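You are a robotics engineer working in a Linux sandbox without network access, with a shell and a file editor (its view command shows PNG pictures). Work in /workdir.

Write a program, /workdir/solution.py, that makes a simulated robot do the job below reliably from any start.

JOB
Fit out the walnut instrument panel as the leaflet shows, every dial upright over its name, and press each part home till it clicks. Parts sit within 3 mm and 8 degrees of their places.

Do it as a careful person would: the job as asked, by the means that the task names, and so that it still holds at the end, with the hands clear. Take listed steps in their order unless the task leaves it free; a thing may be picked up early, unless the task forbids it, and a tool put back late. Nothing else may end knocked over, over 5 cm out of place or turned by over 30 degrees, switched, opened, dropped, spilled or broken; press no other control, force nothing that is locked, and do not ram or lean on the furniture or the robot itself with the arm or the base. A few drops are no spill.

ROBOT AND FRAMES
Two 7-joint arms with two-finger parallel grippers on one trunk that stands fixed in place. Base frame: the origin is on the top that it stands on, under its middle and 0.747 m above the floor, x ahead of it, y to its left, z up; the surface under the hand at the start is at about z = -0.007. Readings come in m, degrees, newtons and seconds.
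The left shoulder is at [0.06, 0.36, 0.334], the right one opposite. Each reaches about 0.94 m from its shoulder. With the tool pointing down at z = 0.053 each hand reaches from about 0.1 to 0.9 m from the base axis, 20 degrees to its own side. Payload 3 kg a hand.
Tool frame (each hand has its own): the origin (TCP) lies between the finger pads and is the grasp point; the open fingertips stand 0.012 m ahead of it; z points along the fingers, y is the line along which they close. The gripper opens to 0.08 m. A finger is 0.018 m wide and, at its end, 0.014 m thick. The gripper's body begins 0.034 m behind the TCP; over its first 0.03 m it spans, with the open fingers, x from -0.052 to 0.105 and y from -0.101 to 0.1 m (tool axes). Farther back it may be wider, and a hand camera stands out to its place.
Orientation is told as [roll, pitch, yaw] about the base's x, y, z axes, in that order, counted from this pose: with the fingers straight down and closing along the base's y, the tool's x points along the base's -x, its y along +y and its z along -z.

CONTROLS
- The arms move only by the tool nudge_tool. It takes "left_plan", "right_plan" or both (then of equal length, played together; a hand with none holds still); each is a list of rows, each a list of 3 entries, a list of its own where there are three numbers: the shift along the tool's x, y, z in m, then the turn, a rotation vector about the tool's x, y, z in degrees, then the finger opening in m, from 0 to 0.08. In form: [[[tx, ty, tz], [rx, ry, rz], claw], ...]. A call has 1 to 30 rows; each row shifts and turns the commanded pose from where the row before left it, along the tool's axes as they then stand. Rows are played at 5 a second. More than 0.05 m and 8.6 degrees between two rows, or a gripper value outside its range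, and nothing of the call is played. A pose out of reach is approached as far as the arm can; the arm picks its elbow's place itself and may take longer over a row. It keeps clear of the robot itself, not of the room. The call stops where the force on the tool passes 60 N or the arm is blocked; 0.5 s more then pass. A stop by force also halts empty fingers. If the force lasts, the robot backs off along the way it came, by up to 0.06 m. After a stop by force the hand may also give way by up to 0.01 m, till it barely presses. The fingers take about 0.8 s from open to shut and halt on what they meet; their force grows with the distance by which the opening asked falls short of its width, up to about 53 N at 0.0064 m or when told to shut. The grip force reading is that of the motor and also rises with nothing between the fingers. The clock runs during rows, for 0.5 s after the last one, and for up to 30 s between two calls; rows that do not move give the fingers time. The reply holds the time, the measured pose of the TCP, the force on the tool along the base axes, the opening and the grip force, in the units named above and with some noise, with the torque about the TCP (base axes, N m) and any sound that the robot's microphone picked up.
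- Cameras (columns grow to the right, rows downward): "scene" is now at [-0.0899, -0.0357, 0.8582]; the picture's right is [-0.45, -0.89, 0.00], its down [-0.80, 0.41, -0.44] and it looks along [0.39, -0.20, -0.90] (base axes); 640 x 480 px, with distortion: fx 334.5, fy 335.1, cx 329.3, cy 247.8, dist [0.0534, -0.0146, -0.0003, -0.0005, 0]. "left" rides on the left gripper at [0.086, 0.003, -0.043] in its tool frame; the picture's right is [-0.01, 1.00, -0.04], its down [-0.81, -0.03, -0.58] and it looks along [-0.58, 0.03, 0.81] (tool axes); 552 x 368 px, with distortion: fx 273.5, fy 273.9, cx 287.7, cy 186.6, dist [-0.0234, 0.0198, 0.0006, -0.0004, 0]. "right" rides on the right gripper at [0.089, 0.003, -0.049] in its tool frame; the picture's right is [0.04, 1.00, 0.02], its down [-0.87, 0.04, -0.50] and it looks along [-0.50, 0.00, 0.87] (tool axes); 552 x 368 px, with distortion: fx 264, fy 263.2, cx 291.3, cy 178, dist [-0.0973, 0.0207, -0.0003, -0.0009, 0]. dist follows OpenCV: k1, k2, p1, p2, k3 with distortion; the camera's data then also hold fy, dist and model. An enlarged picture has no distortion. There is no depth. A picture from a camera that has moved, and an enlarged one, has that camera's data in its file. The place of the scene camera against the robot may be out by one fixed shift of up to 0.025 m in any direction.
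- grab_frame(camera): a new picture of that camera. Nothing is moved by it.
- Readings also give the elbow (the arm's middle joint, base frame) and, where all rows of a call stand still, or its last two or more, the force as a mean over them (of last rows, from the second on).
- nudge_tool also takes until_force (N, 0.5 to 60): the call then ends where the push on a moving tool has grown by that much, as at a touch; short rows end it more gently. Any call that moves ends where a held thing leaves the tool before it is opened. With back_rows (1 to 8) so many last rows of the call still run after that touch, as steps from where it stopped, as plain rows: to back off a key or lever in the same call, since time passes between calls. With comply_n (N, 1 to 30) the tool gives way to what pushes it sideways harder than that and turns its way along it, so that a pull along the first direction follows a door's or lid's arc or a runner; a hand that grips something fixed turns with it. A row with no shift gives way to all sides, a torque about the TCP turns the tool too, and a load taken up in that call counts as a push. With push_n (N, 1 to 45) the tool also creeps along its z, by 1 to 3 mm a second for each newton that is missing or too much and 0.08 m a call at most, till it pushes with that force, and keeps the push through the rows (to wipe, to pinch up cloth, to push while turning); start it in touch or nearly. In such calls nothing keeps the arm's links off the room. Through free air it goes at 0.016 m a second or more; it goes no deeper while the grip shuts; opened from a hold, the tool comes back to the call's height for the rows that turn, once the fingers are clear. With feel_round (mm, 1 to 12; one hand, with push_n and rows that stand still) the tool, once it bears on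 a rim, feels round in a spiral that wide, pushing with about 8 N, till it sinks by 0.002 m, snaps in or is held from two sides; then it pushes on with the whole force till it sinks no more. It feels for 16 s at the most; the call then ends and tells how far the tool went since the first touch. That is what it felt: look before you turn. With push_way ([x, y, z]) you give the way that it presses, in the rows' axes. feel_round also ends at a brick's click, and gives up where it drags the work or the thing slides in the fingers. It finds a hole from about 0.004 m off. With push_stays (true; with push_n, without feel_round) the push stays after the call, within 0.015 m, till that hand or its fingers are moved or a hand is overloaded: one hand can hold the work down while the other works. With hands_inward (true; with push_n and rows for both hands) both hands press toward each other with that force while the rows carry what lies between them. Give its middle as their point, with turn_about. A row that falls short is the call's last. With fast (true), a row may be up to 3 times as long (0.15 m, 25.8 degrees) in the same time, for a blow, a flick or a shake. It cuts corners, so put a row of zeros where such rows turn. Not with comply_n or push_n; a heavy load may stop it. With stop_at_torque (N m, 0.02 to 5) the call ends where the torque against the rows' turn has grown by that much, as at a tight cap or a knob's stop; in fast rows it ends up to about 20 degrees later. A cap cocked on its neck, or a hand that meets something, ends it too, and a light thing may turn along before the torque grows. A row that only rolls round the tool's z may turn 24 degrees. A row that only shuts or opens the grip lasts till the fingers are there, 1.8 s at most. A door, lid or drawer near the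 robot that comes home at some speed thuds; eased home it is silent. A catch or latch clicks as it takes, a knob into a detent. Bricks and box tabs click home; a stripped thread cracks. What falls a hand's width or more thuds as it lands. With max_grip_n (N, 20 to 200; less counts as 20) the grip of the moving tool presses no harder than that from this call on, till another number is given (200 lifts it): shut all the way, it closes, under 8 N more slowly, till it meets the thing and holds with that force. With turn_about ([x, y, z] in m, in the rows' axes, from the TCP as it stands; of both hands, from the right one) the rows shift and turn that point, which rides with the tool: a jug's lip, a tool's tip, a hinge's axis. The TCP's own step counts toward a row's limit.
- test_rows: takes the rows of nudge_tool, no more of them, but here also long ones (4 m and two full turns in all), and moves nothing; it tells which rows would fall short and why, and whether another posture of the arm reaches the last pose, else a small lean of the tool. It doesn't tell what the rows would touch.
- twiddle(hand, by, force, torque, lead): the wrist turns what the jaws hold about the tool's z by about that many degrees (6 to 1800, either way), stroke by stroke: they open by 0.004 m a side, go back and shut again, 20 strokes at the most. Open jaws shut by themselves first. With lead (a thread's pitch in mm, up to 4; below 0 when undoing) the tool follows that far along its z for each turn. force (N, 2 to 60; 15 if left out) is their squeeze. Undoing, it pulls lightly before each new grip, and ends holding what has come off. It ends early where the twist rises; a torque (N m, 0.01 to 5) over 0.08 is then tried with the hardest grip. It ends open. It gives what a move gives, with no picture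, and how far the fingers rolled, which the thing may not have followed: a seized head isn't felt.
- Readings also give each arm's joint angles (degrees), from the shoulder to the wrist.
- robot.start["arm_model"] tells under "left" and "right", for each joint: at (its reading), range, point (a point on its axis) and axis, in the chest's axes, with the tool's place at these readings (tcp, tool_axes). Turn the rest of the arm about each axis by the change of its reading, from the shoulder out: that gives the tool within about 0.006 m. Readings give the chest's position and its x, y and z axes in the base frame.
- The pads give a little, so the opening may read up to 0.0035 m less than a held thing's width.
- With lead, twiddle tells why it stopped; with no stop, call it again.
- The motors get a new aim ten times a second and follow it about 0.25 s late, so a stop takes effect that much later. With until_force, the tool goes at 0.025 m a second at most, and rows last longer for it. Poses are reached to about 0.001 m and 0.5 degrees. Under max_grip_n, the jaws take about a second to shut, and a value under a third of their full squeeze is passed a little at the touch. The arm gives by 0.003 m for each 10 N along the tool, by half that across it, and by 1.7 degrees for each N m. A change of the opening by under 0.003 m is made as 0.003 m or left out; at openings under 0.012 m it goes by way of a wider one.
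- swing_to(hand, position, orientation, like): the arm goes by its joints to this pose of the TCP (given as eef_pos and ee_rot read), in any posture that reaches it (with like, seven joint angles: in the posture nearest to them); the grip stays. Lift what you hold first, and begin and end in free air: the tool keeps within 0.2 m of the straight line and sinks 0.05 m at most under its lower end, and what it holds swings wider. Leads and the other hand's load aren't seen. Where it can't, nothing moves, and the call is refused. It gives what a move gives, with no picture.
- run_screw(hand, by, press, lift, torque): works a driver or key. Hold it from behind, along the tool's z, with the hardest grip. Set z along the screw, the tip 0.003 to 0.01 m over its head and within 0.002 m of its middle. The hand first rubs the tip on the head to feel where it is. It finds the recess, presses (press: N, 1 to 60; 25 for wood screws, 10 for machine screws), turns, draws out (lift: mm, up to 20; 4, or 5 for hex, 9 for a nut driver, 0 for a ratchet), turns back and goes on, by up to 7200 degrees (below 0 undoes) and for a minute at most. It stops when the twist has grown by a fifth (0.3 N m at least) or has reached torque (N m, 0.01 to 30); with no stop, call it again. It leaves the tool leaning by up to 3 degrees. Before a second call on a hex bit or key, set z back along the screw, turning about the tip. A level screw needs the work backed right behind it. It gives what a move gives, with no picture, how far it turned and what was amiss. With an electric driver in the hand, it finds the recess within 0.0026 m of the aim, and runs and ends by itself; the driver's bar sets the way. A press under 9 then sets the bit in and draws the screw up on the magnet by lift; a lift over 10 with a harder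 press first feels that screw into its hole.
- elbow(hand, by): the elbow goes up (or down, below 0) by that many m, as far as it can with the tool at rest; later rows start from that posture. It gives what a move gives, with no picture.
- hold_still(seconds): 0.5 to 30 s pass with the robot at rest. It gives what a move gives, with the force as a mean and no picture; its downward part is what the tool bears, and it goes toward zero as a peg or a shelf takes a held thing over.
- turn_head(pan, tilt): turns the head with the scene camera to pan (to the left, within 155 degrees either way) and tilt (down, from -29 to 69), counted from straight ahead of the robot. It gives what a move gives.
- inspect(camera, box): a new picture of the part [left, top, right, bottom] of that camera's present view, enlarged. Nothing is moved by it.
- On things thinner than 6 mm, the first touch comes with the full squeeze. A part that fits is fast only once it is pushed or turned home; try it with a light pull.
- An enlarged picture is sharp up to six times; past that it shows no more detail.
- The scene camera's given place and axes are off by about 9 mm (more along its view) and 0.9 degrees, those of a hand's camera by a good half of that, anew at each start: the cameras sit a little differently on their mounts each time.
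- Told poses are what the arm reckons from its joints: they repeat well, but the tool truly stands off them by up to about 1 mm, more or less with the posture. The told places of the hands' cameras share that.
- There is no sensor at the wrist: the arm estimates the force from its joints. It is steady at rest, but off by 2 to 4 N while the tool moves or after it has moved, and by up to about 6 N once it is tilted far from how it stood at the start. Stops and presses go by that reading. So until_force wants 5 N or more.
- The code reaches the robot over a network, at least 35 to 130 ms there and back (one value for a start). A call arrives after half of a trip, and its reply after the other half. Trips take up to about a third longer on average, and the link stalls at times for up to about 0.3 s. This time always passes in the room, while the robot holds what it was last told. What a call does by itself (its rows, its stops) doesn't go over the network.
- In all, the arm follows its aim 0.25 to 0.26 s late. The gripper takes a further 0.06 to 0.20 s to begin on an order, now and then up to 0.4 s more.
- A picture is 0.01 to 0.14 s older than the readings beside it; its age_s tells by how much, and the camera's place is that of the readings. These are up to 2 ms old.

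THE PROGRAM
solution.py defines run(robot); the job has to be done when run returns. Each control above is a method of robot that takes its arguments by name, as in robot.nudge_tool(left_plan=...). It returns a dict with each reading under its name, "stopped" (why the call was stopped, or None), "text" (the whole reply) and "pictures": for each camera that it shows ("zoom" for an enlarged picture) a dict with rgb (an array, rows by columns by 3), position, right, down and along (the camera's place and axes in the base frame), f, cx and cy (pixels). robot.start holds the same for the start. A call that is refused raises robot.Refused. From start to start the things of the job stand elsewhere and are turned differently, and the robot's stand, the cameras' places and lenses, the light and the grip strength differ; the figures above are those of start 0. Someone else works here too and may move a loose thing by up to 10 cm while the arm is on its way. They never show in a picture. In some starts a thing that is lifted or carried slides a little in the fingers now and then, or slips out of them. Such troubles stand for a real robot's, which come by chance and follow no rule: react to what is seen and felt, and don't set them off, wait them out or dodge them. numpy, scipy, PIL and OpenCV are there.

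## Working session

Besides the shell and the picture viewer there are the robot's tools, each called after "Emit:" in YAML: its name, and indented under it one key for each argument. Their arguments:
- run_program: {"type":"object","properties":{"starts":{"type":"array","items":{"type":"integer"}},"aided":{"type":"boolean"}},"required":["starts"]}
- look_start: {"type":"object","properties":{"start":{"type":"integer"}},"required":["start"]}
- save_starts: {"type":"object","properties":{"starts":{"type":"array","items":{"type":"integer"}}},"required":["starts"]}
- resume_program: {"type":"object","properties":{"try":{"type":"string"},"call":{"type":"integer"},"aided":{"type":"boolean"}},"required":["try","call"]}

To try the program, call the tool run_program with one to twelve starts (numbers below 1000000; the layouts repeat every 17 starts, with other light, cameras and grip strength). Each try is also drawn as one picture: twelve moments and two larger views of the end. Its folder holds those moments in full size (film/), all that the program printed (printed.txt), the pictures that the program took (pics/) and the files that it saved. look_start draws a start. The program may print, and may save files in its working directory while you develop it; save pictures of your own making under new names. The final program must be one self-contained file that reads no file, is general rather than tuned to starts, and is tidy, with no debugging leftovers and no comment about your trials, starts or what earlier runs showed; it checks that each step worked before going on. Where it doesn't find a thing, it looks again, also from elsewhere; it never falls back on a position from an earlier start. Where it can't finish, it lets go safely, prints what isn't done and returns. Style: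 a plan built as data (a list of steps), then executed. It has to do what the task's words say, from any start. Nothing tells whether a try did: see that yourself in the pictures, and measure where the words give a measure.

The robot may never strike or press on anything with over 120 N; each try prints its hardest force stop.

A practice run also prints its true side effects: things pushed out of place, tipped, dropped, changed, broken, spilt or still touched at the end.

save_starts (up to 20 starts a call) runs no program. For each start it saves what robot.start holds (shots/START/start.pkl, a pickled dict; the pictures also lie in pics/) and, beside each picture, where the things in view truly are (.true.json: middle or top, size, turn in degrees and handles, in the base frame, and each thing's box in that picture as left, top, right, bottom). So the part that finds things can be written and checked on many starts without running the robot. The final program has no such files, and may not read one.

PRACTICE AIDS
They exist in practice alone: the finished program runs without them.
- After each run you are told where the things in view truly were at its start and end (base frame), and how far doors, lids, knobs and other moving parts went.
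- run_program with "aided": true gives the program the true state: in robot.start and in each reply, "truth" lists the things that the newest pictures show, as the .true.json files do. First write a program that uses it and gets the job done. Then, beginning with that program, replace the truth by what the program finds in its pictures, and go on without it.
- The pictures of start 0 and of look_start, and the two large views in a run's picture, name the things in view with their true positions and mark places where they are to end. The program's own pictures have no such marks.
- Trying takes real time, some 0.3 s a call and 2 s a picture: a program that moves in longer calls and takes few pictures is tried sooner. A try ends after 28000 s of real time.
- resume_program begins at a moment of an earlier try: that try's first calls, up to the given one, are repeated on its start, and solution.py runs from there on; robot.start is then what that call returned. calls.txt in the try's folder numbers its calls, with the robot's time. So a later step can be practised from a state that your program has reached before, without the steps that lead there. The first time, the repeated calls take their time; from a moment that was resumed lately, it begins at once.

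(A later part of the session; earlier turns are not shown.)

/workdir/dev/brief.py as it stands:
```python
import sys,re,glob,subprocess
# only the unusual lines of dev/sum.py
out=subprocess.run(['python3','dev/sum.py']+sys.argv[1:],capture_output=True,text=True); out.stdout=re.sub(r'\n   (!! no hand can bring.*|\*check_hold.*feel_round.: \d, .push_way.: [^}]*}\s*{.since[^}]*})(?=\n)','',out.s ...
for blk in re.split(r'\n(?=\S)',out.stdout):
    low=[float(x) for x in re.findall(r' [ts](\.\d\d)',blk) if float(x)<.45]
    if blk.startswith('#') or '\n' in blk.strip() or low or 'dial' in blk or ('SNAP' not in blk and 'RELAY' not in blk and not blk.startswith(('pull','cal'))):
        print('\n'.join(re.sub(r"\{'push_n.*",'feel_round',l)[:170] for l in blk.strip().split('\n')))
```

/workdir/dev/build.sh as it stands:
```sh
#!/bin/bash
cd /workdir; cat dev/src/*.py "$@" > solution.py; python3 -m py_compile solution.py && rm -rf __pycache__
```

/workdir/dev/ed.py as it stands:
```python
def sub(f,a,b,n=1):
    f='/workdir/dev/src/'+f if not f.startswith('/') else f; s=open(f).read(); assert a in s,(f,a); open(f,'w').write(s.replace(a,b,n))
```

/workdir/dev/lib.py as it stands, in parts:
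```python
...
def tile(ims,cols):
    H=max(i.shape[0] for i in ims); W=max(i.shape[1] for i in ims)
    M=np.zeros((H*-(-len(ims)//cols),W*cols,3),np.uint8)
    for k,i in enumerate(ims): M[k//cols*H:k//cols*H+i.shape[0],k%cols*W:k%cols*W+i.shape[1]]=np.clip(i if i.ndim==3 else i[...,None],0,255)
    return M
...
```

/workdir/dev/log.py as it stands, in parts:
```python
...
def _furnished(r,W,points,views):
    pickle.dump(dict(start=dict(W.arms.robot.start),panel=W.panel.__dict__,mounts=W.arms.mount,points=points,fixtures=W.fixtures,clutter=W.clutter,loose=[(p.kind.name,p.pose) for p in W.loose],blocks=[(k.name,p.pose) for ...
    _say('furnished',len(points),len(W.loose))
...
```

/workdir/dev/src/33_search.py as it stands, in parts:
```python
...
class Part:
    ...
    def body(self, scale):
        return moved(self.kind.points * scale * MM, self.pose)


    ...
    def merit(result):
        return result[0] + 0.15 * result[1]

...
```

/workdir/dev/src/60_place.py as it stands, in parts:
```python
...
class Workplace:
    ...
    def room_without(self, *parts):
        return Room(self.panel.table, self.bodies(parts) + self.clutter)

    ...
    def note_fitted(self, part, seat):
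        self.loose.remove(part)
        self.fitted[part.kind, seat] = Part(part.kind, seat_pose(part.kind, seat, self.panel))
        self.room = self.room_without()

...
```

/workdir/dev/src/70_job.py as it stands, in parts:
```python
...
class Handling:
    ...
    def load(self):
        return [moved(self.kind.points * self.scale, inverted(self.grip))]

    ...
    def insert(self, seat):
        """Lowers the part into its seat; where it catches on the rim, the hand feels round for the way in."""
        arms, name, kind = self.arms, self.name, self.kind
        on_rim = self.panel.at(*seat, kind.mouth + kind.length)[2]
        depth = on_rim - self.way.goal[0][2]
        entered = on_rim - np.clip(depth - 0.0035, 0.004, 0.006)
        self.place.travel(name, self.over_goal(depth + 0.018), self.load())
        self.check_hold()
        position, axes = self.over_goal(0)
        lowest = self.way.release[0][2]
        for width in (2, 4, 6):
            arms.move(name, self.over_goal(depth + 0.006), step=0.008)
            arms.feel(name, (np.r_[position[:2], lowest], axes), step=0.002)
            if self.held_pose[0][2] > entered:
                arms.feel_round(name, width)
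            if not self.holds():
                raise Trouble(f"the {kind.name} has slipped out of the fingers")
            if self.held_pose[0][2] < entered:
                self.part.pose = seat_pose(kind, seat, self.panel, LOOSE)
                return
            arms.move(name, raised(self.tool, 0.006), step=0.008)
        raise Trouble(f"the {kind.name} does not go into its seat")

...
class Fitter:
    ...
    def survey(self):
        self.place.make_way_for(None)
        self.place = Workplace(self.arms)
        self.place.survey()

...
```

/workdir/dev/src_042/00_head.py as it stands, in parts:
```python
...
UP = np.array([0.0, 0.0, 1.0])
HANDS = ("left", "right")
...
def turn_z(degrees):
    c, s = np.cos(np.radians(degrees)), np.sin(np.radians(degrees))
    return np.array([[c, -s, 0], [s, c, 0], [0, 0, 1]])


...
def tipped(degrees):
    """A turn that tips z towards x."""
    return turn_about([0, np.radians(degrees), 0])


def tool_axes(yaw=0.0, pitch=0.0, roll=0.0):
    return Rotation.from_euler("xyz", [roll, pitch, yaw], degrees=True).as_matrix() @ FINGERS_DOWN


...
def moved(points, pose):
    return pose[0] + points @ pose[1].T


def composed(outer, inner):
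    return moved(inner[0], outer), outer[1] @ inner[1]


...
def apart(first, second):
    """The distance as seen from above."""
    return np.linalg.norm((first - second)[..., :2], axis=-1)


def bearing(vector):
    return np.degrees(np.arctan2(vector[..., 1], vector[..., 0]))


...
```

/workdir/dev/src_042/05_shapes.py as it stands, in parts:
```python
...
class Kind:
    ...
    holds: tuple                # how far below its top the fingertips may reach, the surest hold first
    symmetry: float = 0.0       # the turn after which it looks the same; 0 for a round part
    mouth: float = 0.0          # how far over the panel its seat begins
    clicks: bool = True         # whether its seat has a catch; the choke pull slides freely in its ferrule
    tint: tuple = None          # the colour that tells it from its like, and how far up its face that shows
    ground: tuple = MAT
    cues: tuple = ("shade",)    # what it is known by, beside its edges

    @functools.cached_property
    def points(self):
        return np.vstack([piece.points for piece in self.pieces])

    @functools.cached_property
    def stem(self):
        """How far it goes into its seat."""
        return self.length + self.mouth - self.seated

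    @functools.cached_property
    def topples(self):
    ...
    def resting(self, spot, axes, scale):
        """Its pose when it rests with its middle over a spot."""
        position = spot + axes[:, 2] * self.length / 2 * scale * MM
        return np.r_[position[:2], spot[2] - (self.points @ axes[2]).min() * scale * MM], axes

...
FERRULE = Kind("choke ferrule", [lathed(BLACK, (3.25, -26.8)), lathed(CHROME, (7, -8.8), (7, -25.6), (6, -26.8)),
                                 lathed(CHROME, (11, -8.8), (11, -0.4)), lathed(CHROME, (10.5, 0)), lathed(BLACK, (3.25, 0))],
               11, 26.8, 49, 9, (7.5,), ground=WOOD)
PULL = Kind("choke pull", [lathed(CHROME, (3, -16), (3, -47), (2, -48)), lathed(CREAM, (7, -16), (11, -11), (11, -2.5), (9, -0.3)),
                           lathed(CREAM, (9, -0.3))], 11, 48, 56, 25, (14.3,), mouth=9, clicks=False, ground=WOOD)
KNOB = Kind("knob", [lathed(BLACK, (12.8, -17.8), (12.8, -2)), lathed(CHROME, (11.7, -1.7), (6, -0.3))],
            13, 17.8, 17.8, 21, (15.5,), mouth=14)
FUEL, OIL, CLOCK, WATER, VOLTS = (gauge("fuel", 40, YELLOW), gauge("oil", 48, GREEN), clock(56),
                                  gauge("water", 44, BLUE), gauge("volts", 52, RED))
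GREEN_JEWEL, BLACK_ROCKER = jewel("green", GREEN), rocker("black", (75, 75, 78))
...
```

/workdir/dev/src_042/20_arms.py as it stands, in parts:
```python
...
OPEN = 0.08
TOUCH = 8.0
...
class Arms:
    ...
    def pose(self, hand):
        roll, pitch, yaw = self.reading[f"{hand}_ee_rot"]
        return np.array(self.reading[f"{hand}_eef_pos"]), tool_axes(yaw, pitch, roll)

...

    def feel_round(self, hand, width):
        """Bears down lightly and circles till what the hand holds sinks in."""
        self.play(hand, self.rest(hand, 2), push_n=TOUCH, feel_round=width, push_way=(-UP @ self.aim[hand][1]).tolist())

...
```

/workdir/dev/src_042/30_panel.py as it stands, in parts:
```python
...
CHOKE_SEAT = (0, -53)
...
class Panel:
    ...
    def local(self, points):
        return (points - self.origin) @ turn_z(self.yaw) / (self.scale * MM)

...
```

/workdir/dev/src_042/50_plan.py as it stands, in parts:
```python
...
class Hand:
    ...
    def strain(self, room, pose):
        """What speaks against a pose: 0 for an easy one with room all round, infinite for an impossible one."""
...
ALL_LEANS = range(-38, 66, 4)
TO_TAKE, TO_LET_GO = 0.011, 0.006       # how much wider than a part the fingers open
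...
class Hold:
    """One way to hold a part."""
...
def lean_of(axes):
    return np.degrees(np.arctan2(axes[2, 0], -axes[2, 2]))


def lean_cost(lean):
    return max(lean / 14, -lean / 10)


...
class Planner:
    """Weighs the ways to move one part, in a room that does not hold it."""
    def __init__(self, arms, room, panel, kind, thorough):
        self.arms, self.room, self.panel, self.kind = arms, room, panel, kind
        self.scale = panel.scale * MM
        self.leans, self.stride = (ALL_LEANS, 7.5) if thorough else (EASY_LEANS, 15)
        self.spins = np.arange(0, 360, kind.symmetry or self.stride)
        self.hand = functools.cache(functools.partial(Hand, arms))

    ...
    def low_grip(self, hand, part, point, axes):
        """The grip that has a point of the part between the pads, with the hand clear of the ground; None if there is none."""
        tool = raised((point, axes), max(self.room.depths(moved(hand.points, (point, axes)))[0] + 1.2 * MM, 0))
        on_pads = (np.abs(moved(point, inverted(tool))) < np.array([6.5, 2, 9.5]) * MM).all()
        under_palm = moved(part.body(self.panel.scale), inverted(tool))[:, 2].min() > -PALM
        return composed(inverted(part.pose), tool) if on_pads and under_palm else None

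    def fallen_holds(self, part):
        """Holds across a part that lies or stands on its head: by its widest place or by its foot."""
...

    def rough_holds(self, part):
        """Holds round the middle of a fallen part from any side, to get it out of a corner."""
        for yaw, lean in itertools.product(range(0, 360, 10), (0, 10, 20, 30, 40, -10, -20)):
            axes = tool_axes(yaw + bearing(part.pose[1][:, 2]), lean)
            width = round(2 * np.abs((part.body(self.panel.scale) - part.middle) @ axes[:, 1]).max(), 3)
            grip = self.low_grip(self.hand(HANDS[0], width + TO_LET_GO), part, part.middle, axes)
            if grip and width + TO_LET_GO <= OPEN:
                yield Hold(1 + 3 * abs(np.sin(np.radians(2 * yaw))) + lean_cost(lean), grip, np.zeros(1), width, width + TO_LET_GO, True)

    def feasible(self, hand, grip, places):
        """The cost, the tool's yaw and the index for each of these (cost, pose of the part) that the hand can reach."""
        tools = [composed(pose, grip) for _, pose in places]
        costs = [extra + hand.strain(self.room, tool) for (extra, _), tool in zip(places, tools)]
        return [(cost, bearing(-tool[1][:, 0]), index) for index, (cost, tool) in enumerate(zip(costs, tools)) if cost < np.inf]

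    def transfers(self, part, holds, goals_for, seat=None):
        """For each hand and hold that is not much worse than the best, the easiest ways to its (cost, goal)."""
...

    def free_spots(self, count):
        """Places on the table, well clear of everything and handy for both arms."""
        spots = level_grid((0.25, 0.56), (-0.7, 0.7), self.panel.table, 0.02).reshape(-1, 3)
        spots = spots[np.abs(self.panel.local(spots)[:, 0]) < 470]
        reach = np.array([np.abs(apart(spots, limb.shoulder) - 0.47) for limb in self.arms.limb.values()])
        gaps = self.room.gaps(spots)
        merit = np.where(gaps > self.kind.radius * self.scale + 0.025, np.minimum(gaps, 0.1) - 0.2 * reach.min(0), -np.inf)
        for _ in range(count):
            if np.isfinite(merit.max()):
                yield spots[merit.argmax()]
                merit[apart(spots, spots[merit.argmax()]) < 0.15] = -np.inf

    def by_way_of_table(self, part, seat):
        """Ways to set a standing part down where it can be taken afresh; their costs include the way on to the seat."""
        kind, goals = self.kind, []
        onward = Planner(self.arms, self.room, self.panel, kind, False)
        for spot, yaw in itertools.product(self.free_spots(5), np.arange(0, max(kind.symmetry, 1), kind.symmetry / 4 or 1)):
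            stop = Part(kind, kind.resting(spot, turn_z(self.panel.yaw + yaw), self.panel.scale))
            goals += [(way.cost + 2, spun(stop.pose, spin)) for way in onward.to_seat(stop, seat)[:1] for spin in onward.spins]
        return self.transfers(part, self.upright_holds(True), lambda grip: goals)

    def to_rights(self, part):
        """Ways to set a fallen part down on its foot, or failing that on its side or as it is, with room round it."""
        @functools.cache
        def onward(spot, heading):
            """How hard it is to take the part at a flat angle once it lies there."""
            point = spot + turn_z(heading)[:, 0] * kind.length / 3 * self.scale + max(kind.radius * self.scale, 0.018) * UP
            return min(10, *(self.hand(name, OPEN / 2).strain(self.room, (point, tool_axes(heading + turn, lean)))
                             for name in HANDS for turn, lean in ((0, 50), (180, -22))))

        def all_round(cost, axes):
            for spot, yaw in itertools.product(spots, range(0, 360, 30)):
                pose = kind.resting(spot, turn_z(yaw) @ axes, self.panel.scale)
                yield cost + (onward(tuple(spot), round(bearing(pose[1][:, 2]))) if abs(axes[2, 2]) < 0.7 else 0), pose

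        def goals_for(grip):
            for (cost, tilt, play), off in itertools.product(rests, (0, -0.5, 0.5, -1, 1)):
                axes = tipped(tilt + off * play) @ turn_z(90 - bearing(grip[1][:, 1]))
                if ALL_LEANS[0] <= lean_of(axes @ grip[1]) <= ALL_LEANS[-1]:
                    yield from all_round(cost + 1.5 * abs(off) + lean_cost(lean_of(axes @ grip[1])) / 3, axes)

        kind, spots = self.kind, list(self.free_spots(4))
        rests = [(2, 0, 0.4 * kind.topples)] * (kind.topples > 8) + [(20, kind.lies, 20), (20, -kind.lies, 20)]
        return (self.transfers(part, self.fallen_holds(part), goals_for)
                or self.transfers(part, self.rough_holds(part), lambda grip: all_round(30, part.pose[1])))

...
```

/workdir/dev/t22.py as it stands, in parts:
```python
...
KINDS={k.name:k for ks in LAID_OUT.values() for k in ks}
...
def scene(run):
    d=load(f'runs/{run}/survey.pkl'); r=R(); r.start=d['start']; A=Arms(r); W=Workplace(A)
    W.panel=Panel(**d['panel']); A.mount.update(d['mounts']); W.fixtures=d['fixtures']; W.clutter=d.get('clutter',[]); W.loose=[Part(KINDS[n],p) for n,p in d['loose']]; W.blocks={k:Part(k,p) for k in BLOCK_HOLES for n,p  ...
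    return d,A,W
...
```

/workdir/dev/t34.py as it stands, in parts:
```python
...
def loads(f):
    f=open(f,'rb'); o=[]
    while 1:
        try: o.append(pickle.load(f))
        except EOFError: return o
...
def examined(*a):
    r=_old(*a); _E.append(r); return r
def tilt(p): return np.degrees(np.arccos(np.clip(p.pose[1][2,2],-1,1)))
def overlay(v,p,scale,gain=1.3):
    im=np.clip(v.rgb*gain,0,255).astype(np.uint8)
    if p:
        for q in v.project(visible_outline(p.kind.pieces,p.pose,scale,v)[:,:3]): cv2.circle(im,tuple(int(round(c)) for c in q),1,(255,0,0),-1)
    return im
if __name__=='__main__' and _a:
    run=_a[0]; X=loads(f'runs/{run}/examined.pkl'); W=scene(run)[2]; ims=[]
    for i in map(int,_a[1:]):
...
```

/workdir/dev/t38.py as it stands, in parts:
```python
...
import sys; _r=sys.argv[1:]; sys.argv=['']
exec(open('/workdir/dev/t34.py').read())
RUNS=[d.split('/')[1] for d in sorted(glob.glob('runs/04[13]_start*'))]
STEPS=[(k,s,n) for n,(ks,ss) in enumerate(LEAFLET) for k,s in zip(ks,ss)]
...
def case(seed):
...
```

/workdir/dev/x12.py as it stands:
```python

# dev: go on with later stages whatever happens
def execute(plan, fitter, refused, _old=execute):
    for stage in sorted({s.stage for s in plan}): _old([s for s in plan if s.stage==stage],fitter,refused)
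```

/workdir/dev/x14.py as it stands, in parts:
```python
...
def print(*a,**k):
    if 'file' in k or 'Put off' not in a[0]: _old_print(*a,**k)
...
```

Emit:
run_program:
  starts: [61]
  aided: true

```text
start 61: the program crashed; ended at 463 s after 253 calls; force stops 0; side effects: none; picture: runs/048_start61/film.png
truly, at the start (base frame, m): cream choke pull middle [0.572, 0.07, 0.022], turned 1.0 degrees; fuel gauge middle [0.35, 0.193, 0.011], turned -88.0 degrees; oil gauge middle [0.192, 0.155, 0.014], turned -123.0 degrees; dash clock middle [0.214, 0.078, 0.018], turned -101.0 degrees; water gauge middle [0.312, 0.079, 0.012], turned -105.0 degrees; volt gauge middle [0.465, 0.101, 0.016], turned -50.0 degrees; green warning jewel middle [0.214, -0.532, 0.015], turned -105.0 degrees; red warning jewel middle [0.189, -0.481, 0.015], turned 81.0 degrees; blue warning jewel middle [0.203, -0.573, 0.015], turned -105.0 degrees; yellow warning jewel middle [0.178, -0.522, 0.015], turned -105.0 degrees; orange warning jewel middle [0.167, -0.563, 0.015], turned -156.0 degrees; green warning jewel middle [0.226, -0.491, 0.015], turned 53.0 degrees; black dash rocker middle [0.374, -0.462, 0.007], turned -110.0 degrees; red dash rocker middle [0.352, -0.561, 0.007], turned -48.0 degrees; black dash rocker middle [0.384, -0.614, 0.007], turned -85.0 degrees; black dash rocker middle [0.435, -0.508, 0.007], turned -98.0 degrees
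truly, at the end (base frame, m): cream choke pull middle [0.572, 0.07, 0.022], turned 1.0 degrees; fuel gauge middle [0.367, 0.137, 0.011], turned -88.0 degrees; oil gauge middle [0.192, 0.155, 0.014], turned -123.0 degrees; dash clock middle [0.214, 0.078, 0.018], turned -101.0 degrees; water gauge middle [0.312, 0.079, 0.012], turned -105.0 degrees; volt gauge middle [0.465, 0.101, 0.016], turned -50.0 degrees; green warning jewel middle [0.226, -0.491, 0.015], turned 53.0 degrees; black dash rocker middle [0.374, -0.462, 0.007], turned -110.0 degrees; red dash rocker middle [0.352, -0.561, 0.007], turned -48.0 degrees; black dash rocker middle [0.384, -0.614, 0.007], turned -85.0 degrees; black dash rocker middle [0.436, -0.508, 0.007], turned -98.0 degrees; chrome choke ferrule middle [0.561, 0.106, 0.025], turned -92.0 degrees; fluted dash knob middle [0.59, -0.502, 0.0], turned -116.0 degrees; fluted dash knob middle [0.498, -0.666, 0.0], turned -67.0 degrees; choke block middle [0.566, 0.088, 0.011], turned -72.0 degrees; wire spool middle [0.591, 0.309, 0.016], turned -77.0 degrees
black rocker right lean 22 3  [-0N 6.2s 12mm ] [-1N 4.3s 12mm ] [1N 7.1s 12mm ] [1N 6.6s 11mm ] [-0N 17.2s 12mm ] [1N 5.4s 1mm ] [0N 6.6s 12mm ] [1N 4.8s 12mm ]
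black rocker right lean 20 5  [0N 4.0s 12mm ] [-1N 4.4s 12mm ] [1N 5.9s 11mm ] [-1N 4.5s 12mm ] [0N 4.9s 11mm ] [-0N 9.9s 11mm ] [2N 4.6s 1mm ] [-0N 5.2s 11mm ]
black rocker right lean 19 8  [1N 4.2s 11mm ] [1N 3.8s 11mm ] [-1N 4.1s 12mm ] [-2N 5.1s 12mm ] [1N 5.3s 12mm ] [0N 3.8s 12mm ] [-0N 6.2s 12mm ] [0N 3.6s 12mm ]
Traceback (most recent call last):
  File "solution.py", line 2289, in run
    H=F.choose(kind,seat); H.take(); W.room=W.room_without(H.part); h=H.name
                           ~~~~~~^^
  File "solution.py", line 2211, in new
    r=old(*a,**k)
  File "solution.py", line 1940, in take
    raise Trouble(f"the {self.kind.name} is not where it was")
<run_path>.Trouble: the fuel gauge is not where it was
```

```bash
cd /workdir && cat > /tmp/e.py <<'EOF'
exec(open('dev/ed.py').read())
sub('20_arms.py',"def feel_round(self, hand, width):","def feel_round(self, hand, width, push):")
sub('20_arms.py',"push_n=TOUCH, feel_round=width","push_n=push, feel_round=width")
sub('70_job.py',"for width in (2, 4, 6):","for width, push in ((2, 5), (3, 5), (4, 6), (6, 7)):")
sub('70_job.py',"arms.feel_round(name, width)","arms.feel_round(name, width, push)")
EOF
python3 /tmp/e.py; ls runs/047_start61/film; ls runs/047_start61/pics | tail -42 | head -24 | tr '\n' ' '; python3 - <<'EOF'
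import sys; sys.argv=['']
exec(open('/workdir/dev/t34.py').read())
run='047_start61'; d,A,W=scene(run); P=W.panel
X=loads(f'runs/{run}/examined.pkl'); ims=[]
for i,x in enumerate(X):
    if x['kind'].startswith('choke') and x['found']:
        p=Part(KINDS[x['kind']],x['found']); print(i,x['kind'],P.local(p.middle),tilt(p),bearing(p.pose[1][:,2])-P.yaw)
        ims+=[overlay(mk(v),p,P.scale) for v in x['views']]
put('a',cv2.resize(tile(ims,4),None,fx=.5,fy=.5,interpolation=cv2.INTER_AREA))
for r in sorted(glob.glob('runs/04[13]_start*')):
    d=load(r+'/survey.pkl'); Q=Panel(**d['panel']); print(r[-2:],Q.local(d['fixtures'][12][:2])[:,:2].round().tolist(),end='; ')
EOF
```

```text
00_0s.png
01_43s.png
02_109s.png
03_166s.png
04_257s.png
05_389s.png
06_545s.png
07_788s.png
08_1091s.png
09_1280s.png
10_1503s.png
11_1737s.png
765_zoom.json 765_zoom.png 767_zoom.json 767_zoom.png 769_zoom.json 769_zoom.png 773_zoom.json 773_zoom.png 775_zoom.json 775_zoom.png 783_zoom.json 783_zoom.png 785_zoom.json 785_zoom.png 787_zoom.json 787_zoom.png 789_zoom.json 789_zoom.png 791_zoom.json 791_zoom.png 793_zoom.json 793_zoom.png 795_zoom.json 795_zoom.png 11 choke ferrule [-132.6786  143.0087  -56.4403] 180.0 3.48024062289268
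13 choke pull [-177.115   139.9375  -58.4804] 91.60511895661823 27.21760201400783
44 [[-151.0, 170.0], [277.0, 155.0]]; 45 [[-243.0, 210.0], [167.0, 152.0]]; 46 [[-191.0, 148.0], [215.0, 187.0]]; 47 [[-190.0, 146.0], [247.0, 169.0]]; 48 [[-186.0, 153.0], [230.0, 146.0]]; 49 [[-189.0, 163.0], [224.0, 129.0]]; 50 [[-192.0, 180.0], [236.0, 192.0]]; 51 [[-177.0, 112.0], [213.0, 127.0]]; 52 [[-237.0, 188.0], [240.0, 184.0]]; 53 [[-225.0, 193.0], [252.0, 183.0]]; 54 [[-235.0, 197.0], [221.0, 172.0]]; 55 [[-162.0, 161.0], [235.0, 179.0]]; 56 [[-140.0, 86.0], [265.0, 213.0]]; 57 [[-236.0, 184.0], [232.0, 174.0]]; 58 [[-170.0, 86.0], [227.0, 203.0]]; 59 [[-167.0, 126.0], [208.0, 121.0]]; 60 [[-230.0, 191.0], [144.0, 141.0]]; 
```

View /workdir/v/a.png

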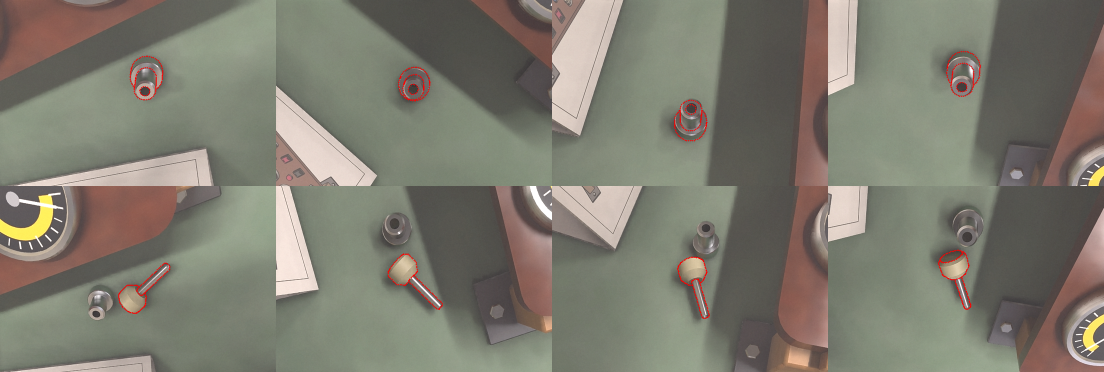

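```bash
cd /workdir && cat > dev/t39.py <<'EOF'
import sys; sys.argv=['']
exec(open('/workdir/dev/t38.py').read())
def cases():
    run='047_start61'; X=loads(f'runs/{run}/examined.pkl')
    for i in (11,13):
        d,A,W=scene(run)
        for k,s,n in STEPS[:15]: W.note_fitted(next(p for p in W.loose if p.kind is k),s)
        q=Part(KINDS[X[i]['kind']],X[i]['found']); W.loose=[q]; yield i,(run,A,W,q,CHOKE_SEAT)
    for s in (6,34,84,100,101,110,128,133,145,157,160,164): yield s,case(s)
if __name__=='__main__':
  for s,(run,A,W,q,seat) in cases():
    Pl=Planner(A,W.room_without(q),W.panel,q.kind,True); rng=np.random.default_rng(0); ok=[]; t0=time.time(); body=q.body(W.panel.scale); n=0
    for _ in range(6000):
        yaw,lean,roll=rng.uniform([0,-25,-25],[360,62,25]); axes=tool_axes(yaw+W.panel.yaw,lean,roll)
        width=round(2*np.abs((body-q.middle)@axes[:,1]).max(),3)
        if width+TO_LET_GO>OPEN: continue
        dx=rng.uniform(-.005,.005)
        g=Pl.low_grip(Pl.hand('left',width+TO_LET_GO),q,q.middle+dx*axes[:,0],axes)
        if g:
            n+=1
            for h in HANDS:
                c=Pl.hand(h,width+TO_LET_GO).strain(Pl.room,composed(q.pose,g))
                if c<np.inf: ok.append((abs(roll),h[0],int(yaw),int(lean),int(roll),int(dx*1000),int(c)))
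    print(s,q.kind.name,W.panel.local(q.middle).round(),n,len(ok),[o[1:] for o in sorted(ok)[:2]],'%.0fs'%(time.time()-t0),flush=True)
EOF
python3 dev/t39.py
```

```text
11 choke ferrule [-133.  143.  -56.] 0 0 [] 1s
13 choke pull [-177.  140.  -58.] 32 57 [('l', 88, 24, 0, -3, 3), ('r', 88, 24, 0, -3, 3)] 1s
6 green jewel [  76. -122.  -62.] 0 0 [] 1s
34 fuel gauge [-163.  132.  -43.] 13 26 [('l', 111, 6, -2, 2, 3), ('r', 111, 6, -2, 2, 3)] 1s
84 black rocker [-146. -131.  -60.] 0 0 [] 1s
100 black rocker [181. 154. -60.] 0 0 [] 1s
101 knob [196. 151. -58.] 2 0 [] 1s
110 choke pull [-180.  148.  -63.] 0 0 [] 1s
128 orange jewel [256. -45. -62.] 4 4 [('r', 2, 39, 2, 0, 3), ('r', 353, 35, -3, 4, 4)] 1s
133 knob [299.  12. -61.] 0 0 [] 1s
145 blue jewel [ 359. -144.  -62.] 37 0 [] 1s
157 clock [-269. -103.  -43.] 476 11 [('l', 176, 57, 1, -3, 4), ('l', 178, 53, -6, 0, 4)] 1s
160 red jewel [ 244. -123.  -62.] 0 0 [] 1s
164 fuel gauge [-273.  381.  -43.] 0 0 [] 1s
```

```bash
cd /workdir && cat > /tmp/e.py <<'EOF'
exec(open('dev/ed.py').read())
f='50_plan.py'
s=open('dev/src/'+f).read()
a=s.index("    def rough_holds("); b=s.index("    def feasible(")
s=s[:a]+'''    def rough_holds(self, part, stride, shifts):
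        """Holds round the middle of a part from any side, with the pads shifted by these lengths."""
        body = part.body(self.panel.scale) - part.middle
        for yaw, lean, shift in itertools.product(range(0, 360, stride), range(-20, 61, stride), shifts):
            axes = tool_axes(yaw + bearing(part.pose[1][:, 1]), lean)
            width = round(2 * np.abs(body @ axes[:, 1]).max(), 3)
            grip = self.low_grip(self.hand(HANDS[0], width + TO_LET_GO), part, part.middle + shift * axes[:, 0], axes)
            if grip and width + TO_LET_GO <= OPEN:
                cost = 1 + 3 * abs(np.sin(np.radians(2 * yaw))) + lean_cost(lean) + abs(shift) / 0.002
                yield Hold(cost, grip, np.zeros(1), width, width + TO_LET_GO, True)

'''+s[b:]
a=s.index("    def to_rights(")
s=s[:a]+'''    def all_round(self, axes):
        """The poses of the part at rest on the free spots, turned from these axes in every direction."""
        return [self.kind.resting(spot, turn_z(yaw) @ axes, self.panel.scale)
                for spot in self.free_spots[:4] for yaw in range(0, 360, 30)]

    def to_rights(self, part):
        """Ways to set a fallen part down on its foot, or failing that on its side with room round it."""
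        @functools.cache
        def onward(x, y, heading):
            """How hard it is to take the part at a flat angle once it lies there."""
            point = np.array([x, y, self.panel.table + max(kind.radius * self.scale, 0.018)])
            return min(10, *(self.hand(name, OPEN / 2).strain(self.room, (point, tool_axes(heading + turn, lean)))
                             for name in HANDS for turn, lean in ((0, 50), (180, -22))))

        def goals_for(grip):
            for (cost, tilt, play), off in itertools.product(rests, (0, -0.5, 0.5, -1, 1)):
                axes = tipped(tilt + off * play) @ turn_z(90 - bearing(grip[1][:, 1]))
                lean = lean_of(axes @ grip[1])
                for pose in self.all_round(axes) if ALL_LEANS[0] <= lean <= ALL_LEANS[-1] else ():
                    x, y, _ = moved(-kind.length / 6 * self.scale * UP, pose).round(2)
                    later = onward(x, y, round(bearing(pose[1][:, 2]))) if tilt else 0
                    yield cost + 1.5 * abs(off) + lean_cost(lean) / 3 + later, pose

        kind = self.kind
        rests = [(2, 0, 0.4 * kind.topples)] * (kind.topples > 8) + [(20, kind.lies, 20), (20, -kind.lies, 20)]
        return self.transfers(part, self.fallen_holds(part), goals_for)

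    def out_of_corner(self, part):
        """Ways to set a part down just as it rests, but with room round it."""
        goals = [(30, pose) for pose in self.all_round(part.pose[1])]
        attempts = (self.fallen_holds(part), self.rough_holds(part, 10, [0]), self.rough_holds(part, 4, [0, -0.004, 0.004]))
        return next(filter(None, (self.transfers(part, holds, lambda grip: goals) for holds in attempts)), [])

    def to_table(self, part, seat):
        if not part.upright:
            return self.to_rights(part) or self.out_of_corner(part)
        if self.kind.topples < (8 if self.thorough else 18):
            return []
        return self.by_way_of_table(part, seat) or (self.out_of_corner(part) if self.thorough else [])


'''
open('dev/src/'+f,'w').write(s)
sub(f,"self.arms, self.room, self.panel, self.kind = arms, room, panel, kind","self.arms, self.room, self.panel, self.kind, self.thorough = arms, room, panel, kind, thorough")
sub(f,'''    def free_spots(self, count):
        """Places on the table, well clear of everything and handy for both arms."""''','''    @functools.cached_property
    def free_spots(self):
        """Places on the table, well clear of everything and handy for the arms, the best first."""''')
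sub(f,'''        for _ in range(count):
            if np.isfinite(merit.max()):
                yield spots[merit.argmax()]
                merit[apart(spots, spots[merit.argmax()]) < 0.15] = -np.inf
''','''        chosen = []
        while len(chosen) < 5 and np.isfinite(merit.max()):
            chosen.append(spots[merit.argmax()])
            merit[apart(spots, chosen[-1]) < 0.15] = -np.inf
        return chosen
''')
sub(f,"self.free_spots(5)","self.free_spots")
EOF
python3 /tmp/e.py; cat > /tmp/t.py <<'EOF'
__name__='x'
exec(open('/workdir/dev/t39.py').read())
for s,(run,A,W,q,seat) in cases():
    Pl=Planner(A,W.room_without(q),W.panel,q.kind,True); t0=time.time(); w=Pl.to_table(q,seat)
    print(s,q.kind.name,len(w),[(int(x.cost),x.hold.rough) for x in w[:1]],'%.0fs'%(time.time()-t0),end=' | ')
print([(k.name,int(k.topples)) for k in (FUEL,CLOCK,GREEN_JEWEL,BLACK_ROCKER,FERRULE,PULL,KNOB)])
EOF
python3 /tmp/t.py
```

```text
11 choke ferrule 3 [(35, False)] 1s | 13 choke pull 15 [(35, True)] 0s | 6 green jewel 0 [] 1s | 34 fuel gauge 36 [(35, True)] 2s | 84 black rocker 3 [(42, True)] 1s | 100 black rocker 0 [] 1s | 101 knob 12 [(37, True)] 1s | 110 choke pull 12 [(38, True)] 1s | 128 orange jewel 6 [(40, True)] 1s | 133 knob 0 [] 4s | 145 blue jewel 0 [] 1s | 157 clock 18 [(40, True)] 1s | 160 red jewel 0 [] 1s | 164 fuel gauge 0 [] 1s | [('fuel gauge', 45), ('clock', 35), ('green jewel', 11), ('black rocker', 20), ('choke ferrule', 20), ('choke pull', 3), ('knob', 50)]
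```

```bash
cd /workdir; rm -rf dev/src_038; cp -r dev/src dev/src_048; dev/build.sh dev/log.py dev/x12.py
```

```text
(no output)
```

Emit:
run_program:
  starts: [63]
  aided: true

```text
start 63: the program ran to its end; ended at 848 s after 475 calls; force stops 0; side effects: none; picture: runs/049_start63/film.png
truly, at the start (base frame, m): cream choke pull middle [0.392, 0.41, 0.03], turned -53.0 degrees; fuel gauge middle [0.245, 0.402, 0.018], turned -61.0 degrees; oil gauge middle [0.484, 0.327, 0.022], turned -111.0 degrees; dash clock middle [0.257, 0.306, 0.026], turned -90.0 degrees; water gauge middle [0.498, 0.405, 0.02], turned -106.0 degrees; volt gauge middle [0.383, 0.304, 0.024], turned -65.0 degrees; green warning jewel middle [0.284, -0.409, 0.023], turned 162.0 degrees; red warning jewel middle [0.282, -0.313, 0.023], turned 134.0 degrees; blue warning jewel middle [0.283, -0.361, 0.023], turned 105.0 degrees; yellow warning jewel middle [0.24, -0.362, 0.023], turned 65.0 degrees; orange warning jewel middle [0.24, -0.314, 0.023], turned -121.0 degrees; green warning jewel middle [0.241, -0.41, 0.023], turned 174.0 degrees; black dash rocker middle [0.381, -0.293, 0.014], turned -65.0 degrees; red dash rocker middle [0.438, -0.38, 0.014], turned -70.0 degrees; black dash rocker middle [0.343, -0.403, 0.014], turned -73.0 degrees; black dash rocker middle [0.568, -0.245, 0.014], turned -90.0 degrees
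truly, at the end (base frame, m): cream choke pull middle [0.27, 0.01, 0.072], turned -53.0 degrees; fuel gauge middle [0.369, 0.176, 0.06], turned -87.0 degrees; oil gauge middle [0.373, 0.095, 0.056], turned -88.0 degrees; dash clock middle [0.376, 0.014, 0.052], turned -87.0 degrees; water gauge middle [0.379, -0.067, 0.058], turned -88.0 degrees; volt gauge middle [0.383, -0.148, 0.054], turned -88.0 degrees; green warning jewel middle [0.31, 0.214, 0.068], turned 147.0 degrees; red warning jewel middle [0.313, 0.133, 0.068], turned 14.0 degrees; blue warning jewel middle [0.317, 0.052, 0.068], turned 105.0 degrees; yellow warning jewel middle [0.32, -0.029, 0.068], turned 21.0 degrees; orange warning jewel middle [0.324, -0.11, 0.068], turned -155.0 degrees; green warning jewel middle [0.327, -0.191, 0.068], turned 158.0 degrees; black dash rocker middle [0.273, -0.051, 0.067], turned -87.0 degrees; red dash rocker middle [0.268, 0.07, 0.067], turned -88.0 degrees; black dash rocker middle [0.265, 0.131, 0.067], turned -87.0 degrees; black dash rocker middle [0.275, -0.112, 0.067], turned -88.0 degrees
Put off: fit the fuel gauge in seat 1 of its row: no hand can bring the fuel gauge to its seat.
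Put off: fit the clock in seat 3 of its row: no hand can bring the clock to its seat.
Put off: fit the red jewel in seat 2 of its row: no hand can bring the red jewel to its seat.
Put off: fit the yellow jewel in seat 4 of its row: no hand can bring the yellow jewel to its seat.
Put off: fit the orange jewel in seat 5 of its row: no hand can bring the orange jewel to its seat.
Put off: fit the green jewel in seat 6 of its row: no hand can bring the green jewel to its seat.
```

```bash
cd /workdir; python3 dev/brief.py 49
```

```text
# runs/049_start63
black rocker -114 R c1.6 g90/16 t.84 t.84 t.79 t.82 c.55 c.50 !c11.7
   *check_hold 573.6 r n2 [265.3 130.6 85.2] [2 16 -0]  F[1 2 4] w23.9/67 feel_round
pull 0 L c0.8 g0/0 t.79 t.79 t.50 t.82 c.43 c.56 !c33.9
   *check_hold 764.4 l n2 [271.1 9.2 94.4] [17 1 0]  F[-3 1 1] w22.0/67 feel_round
```

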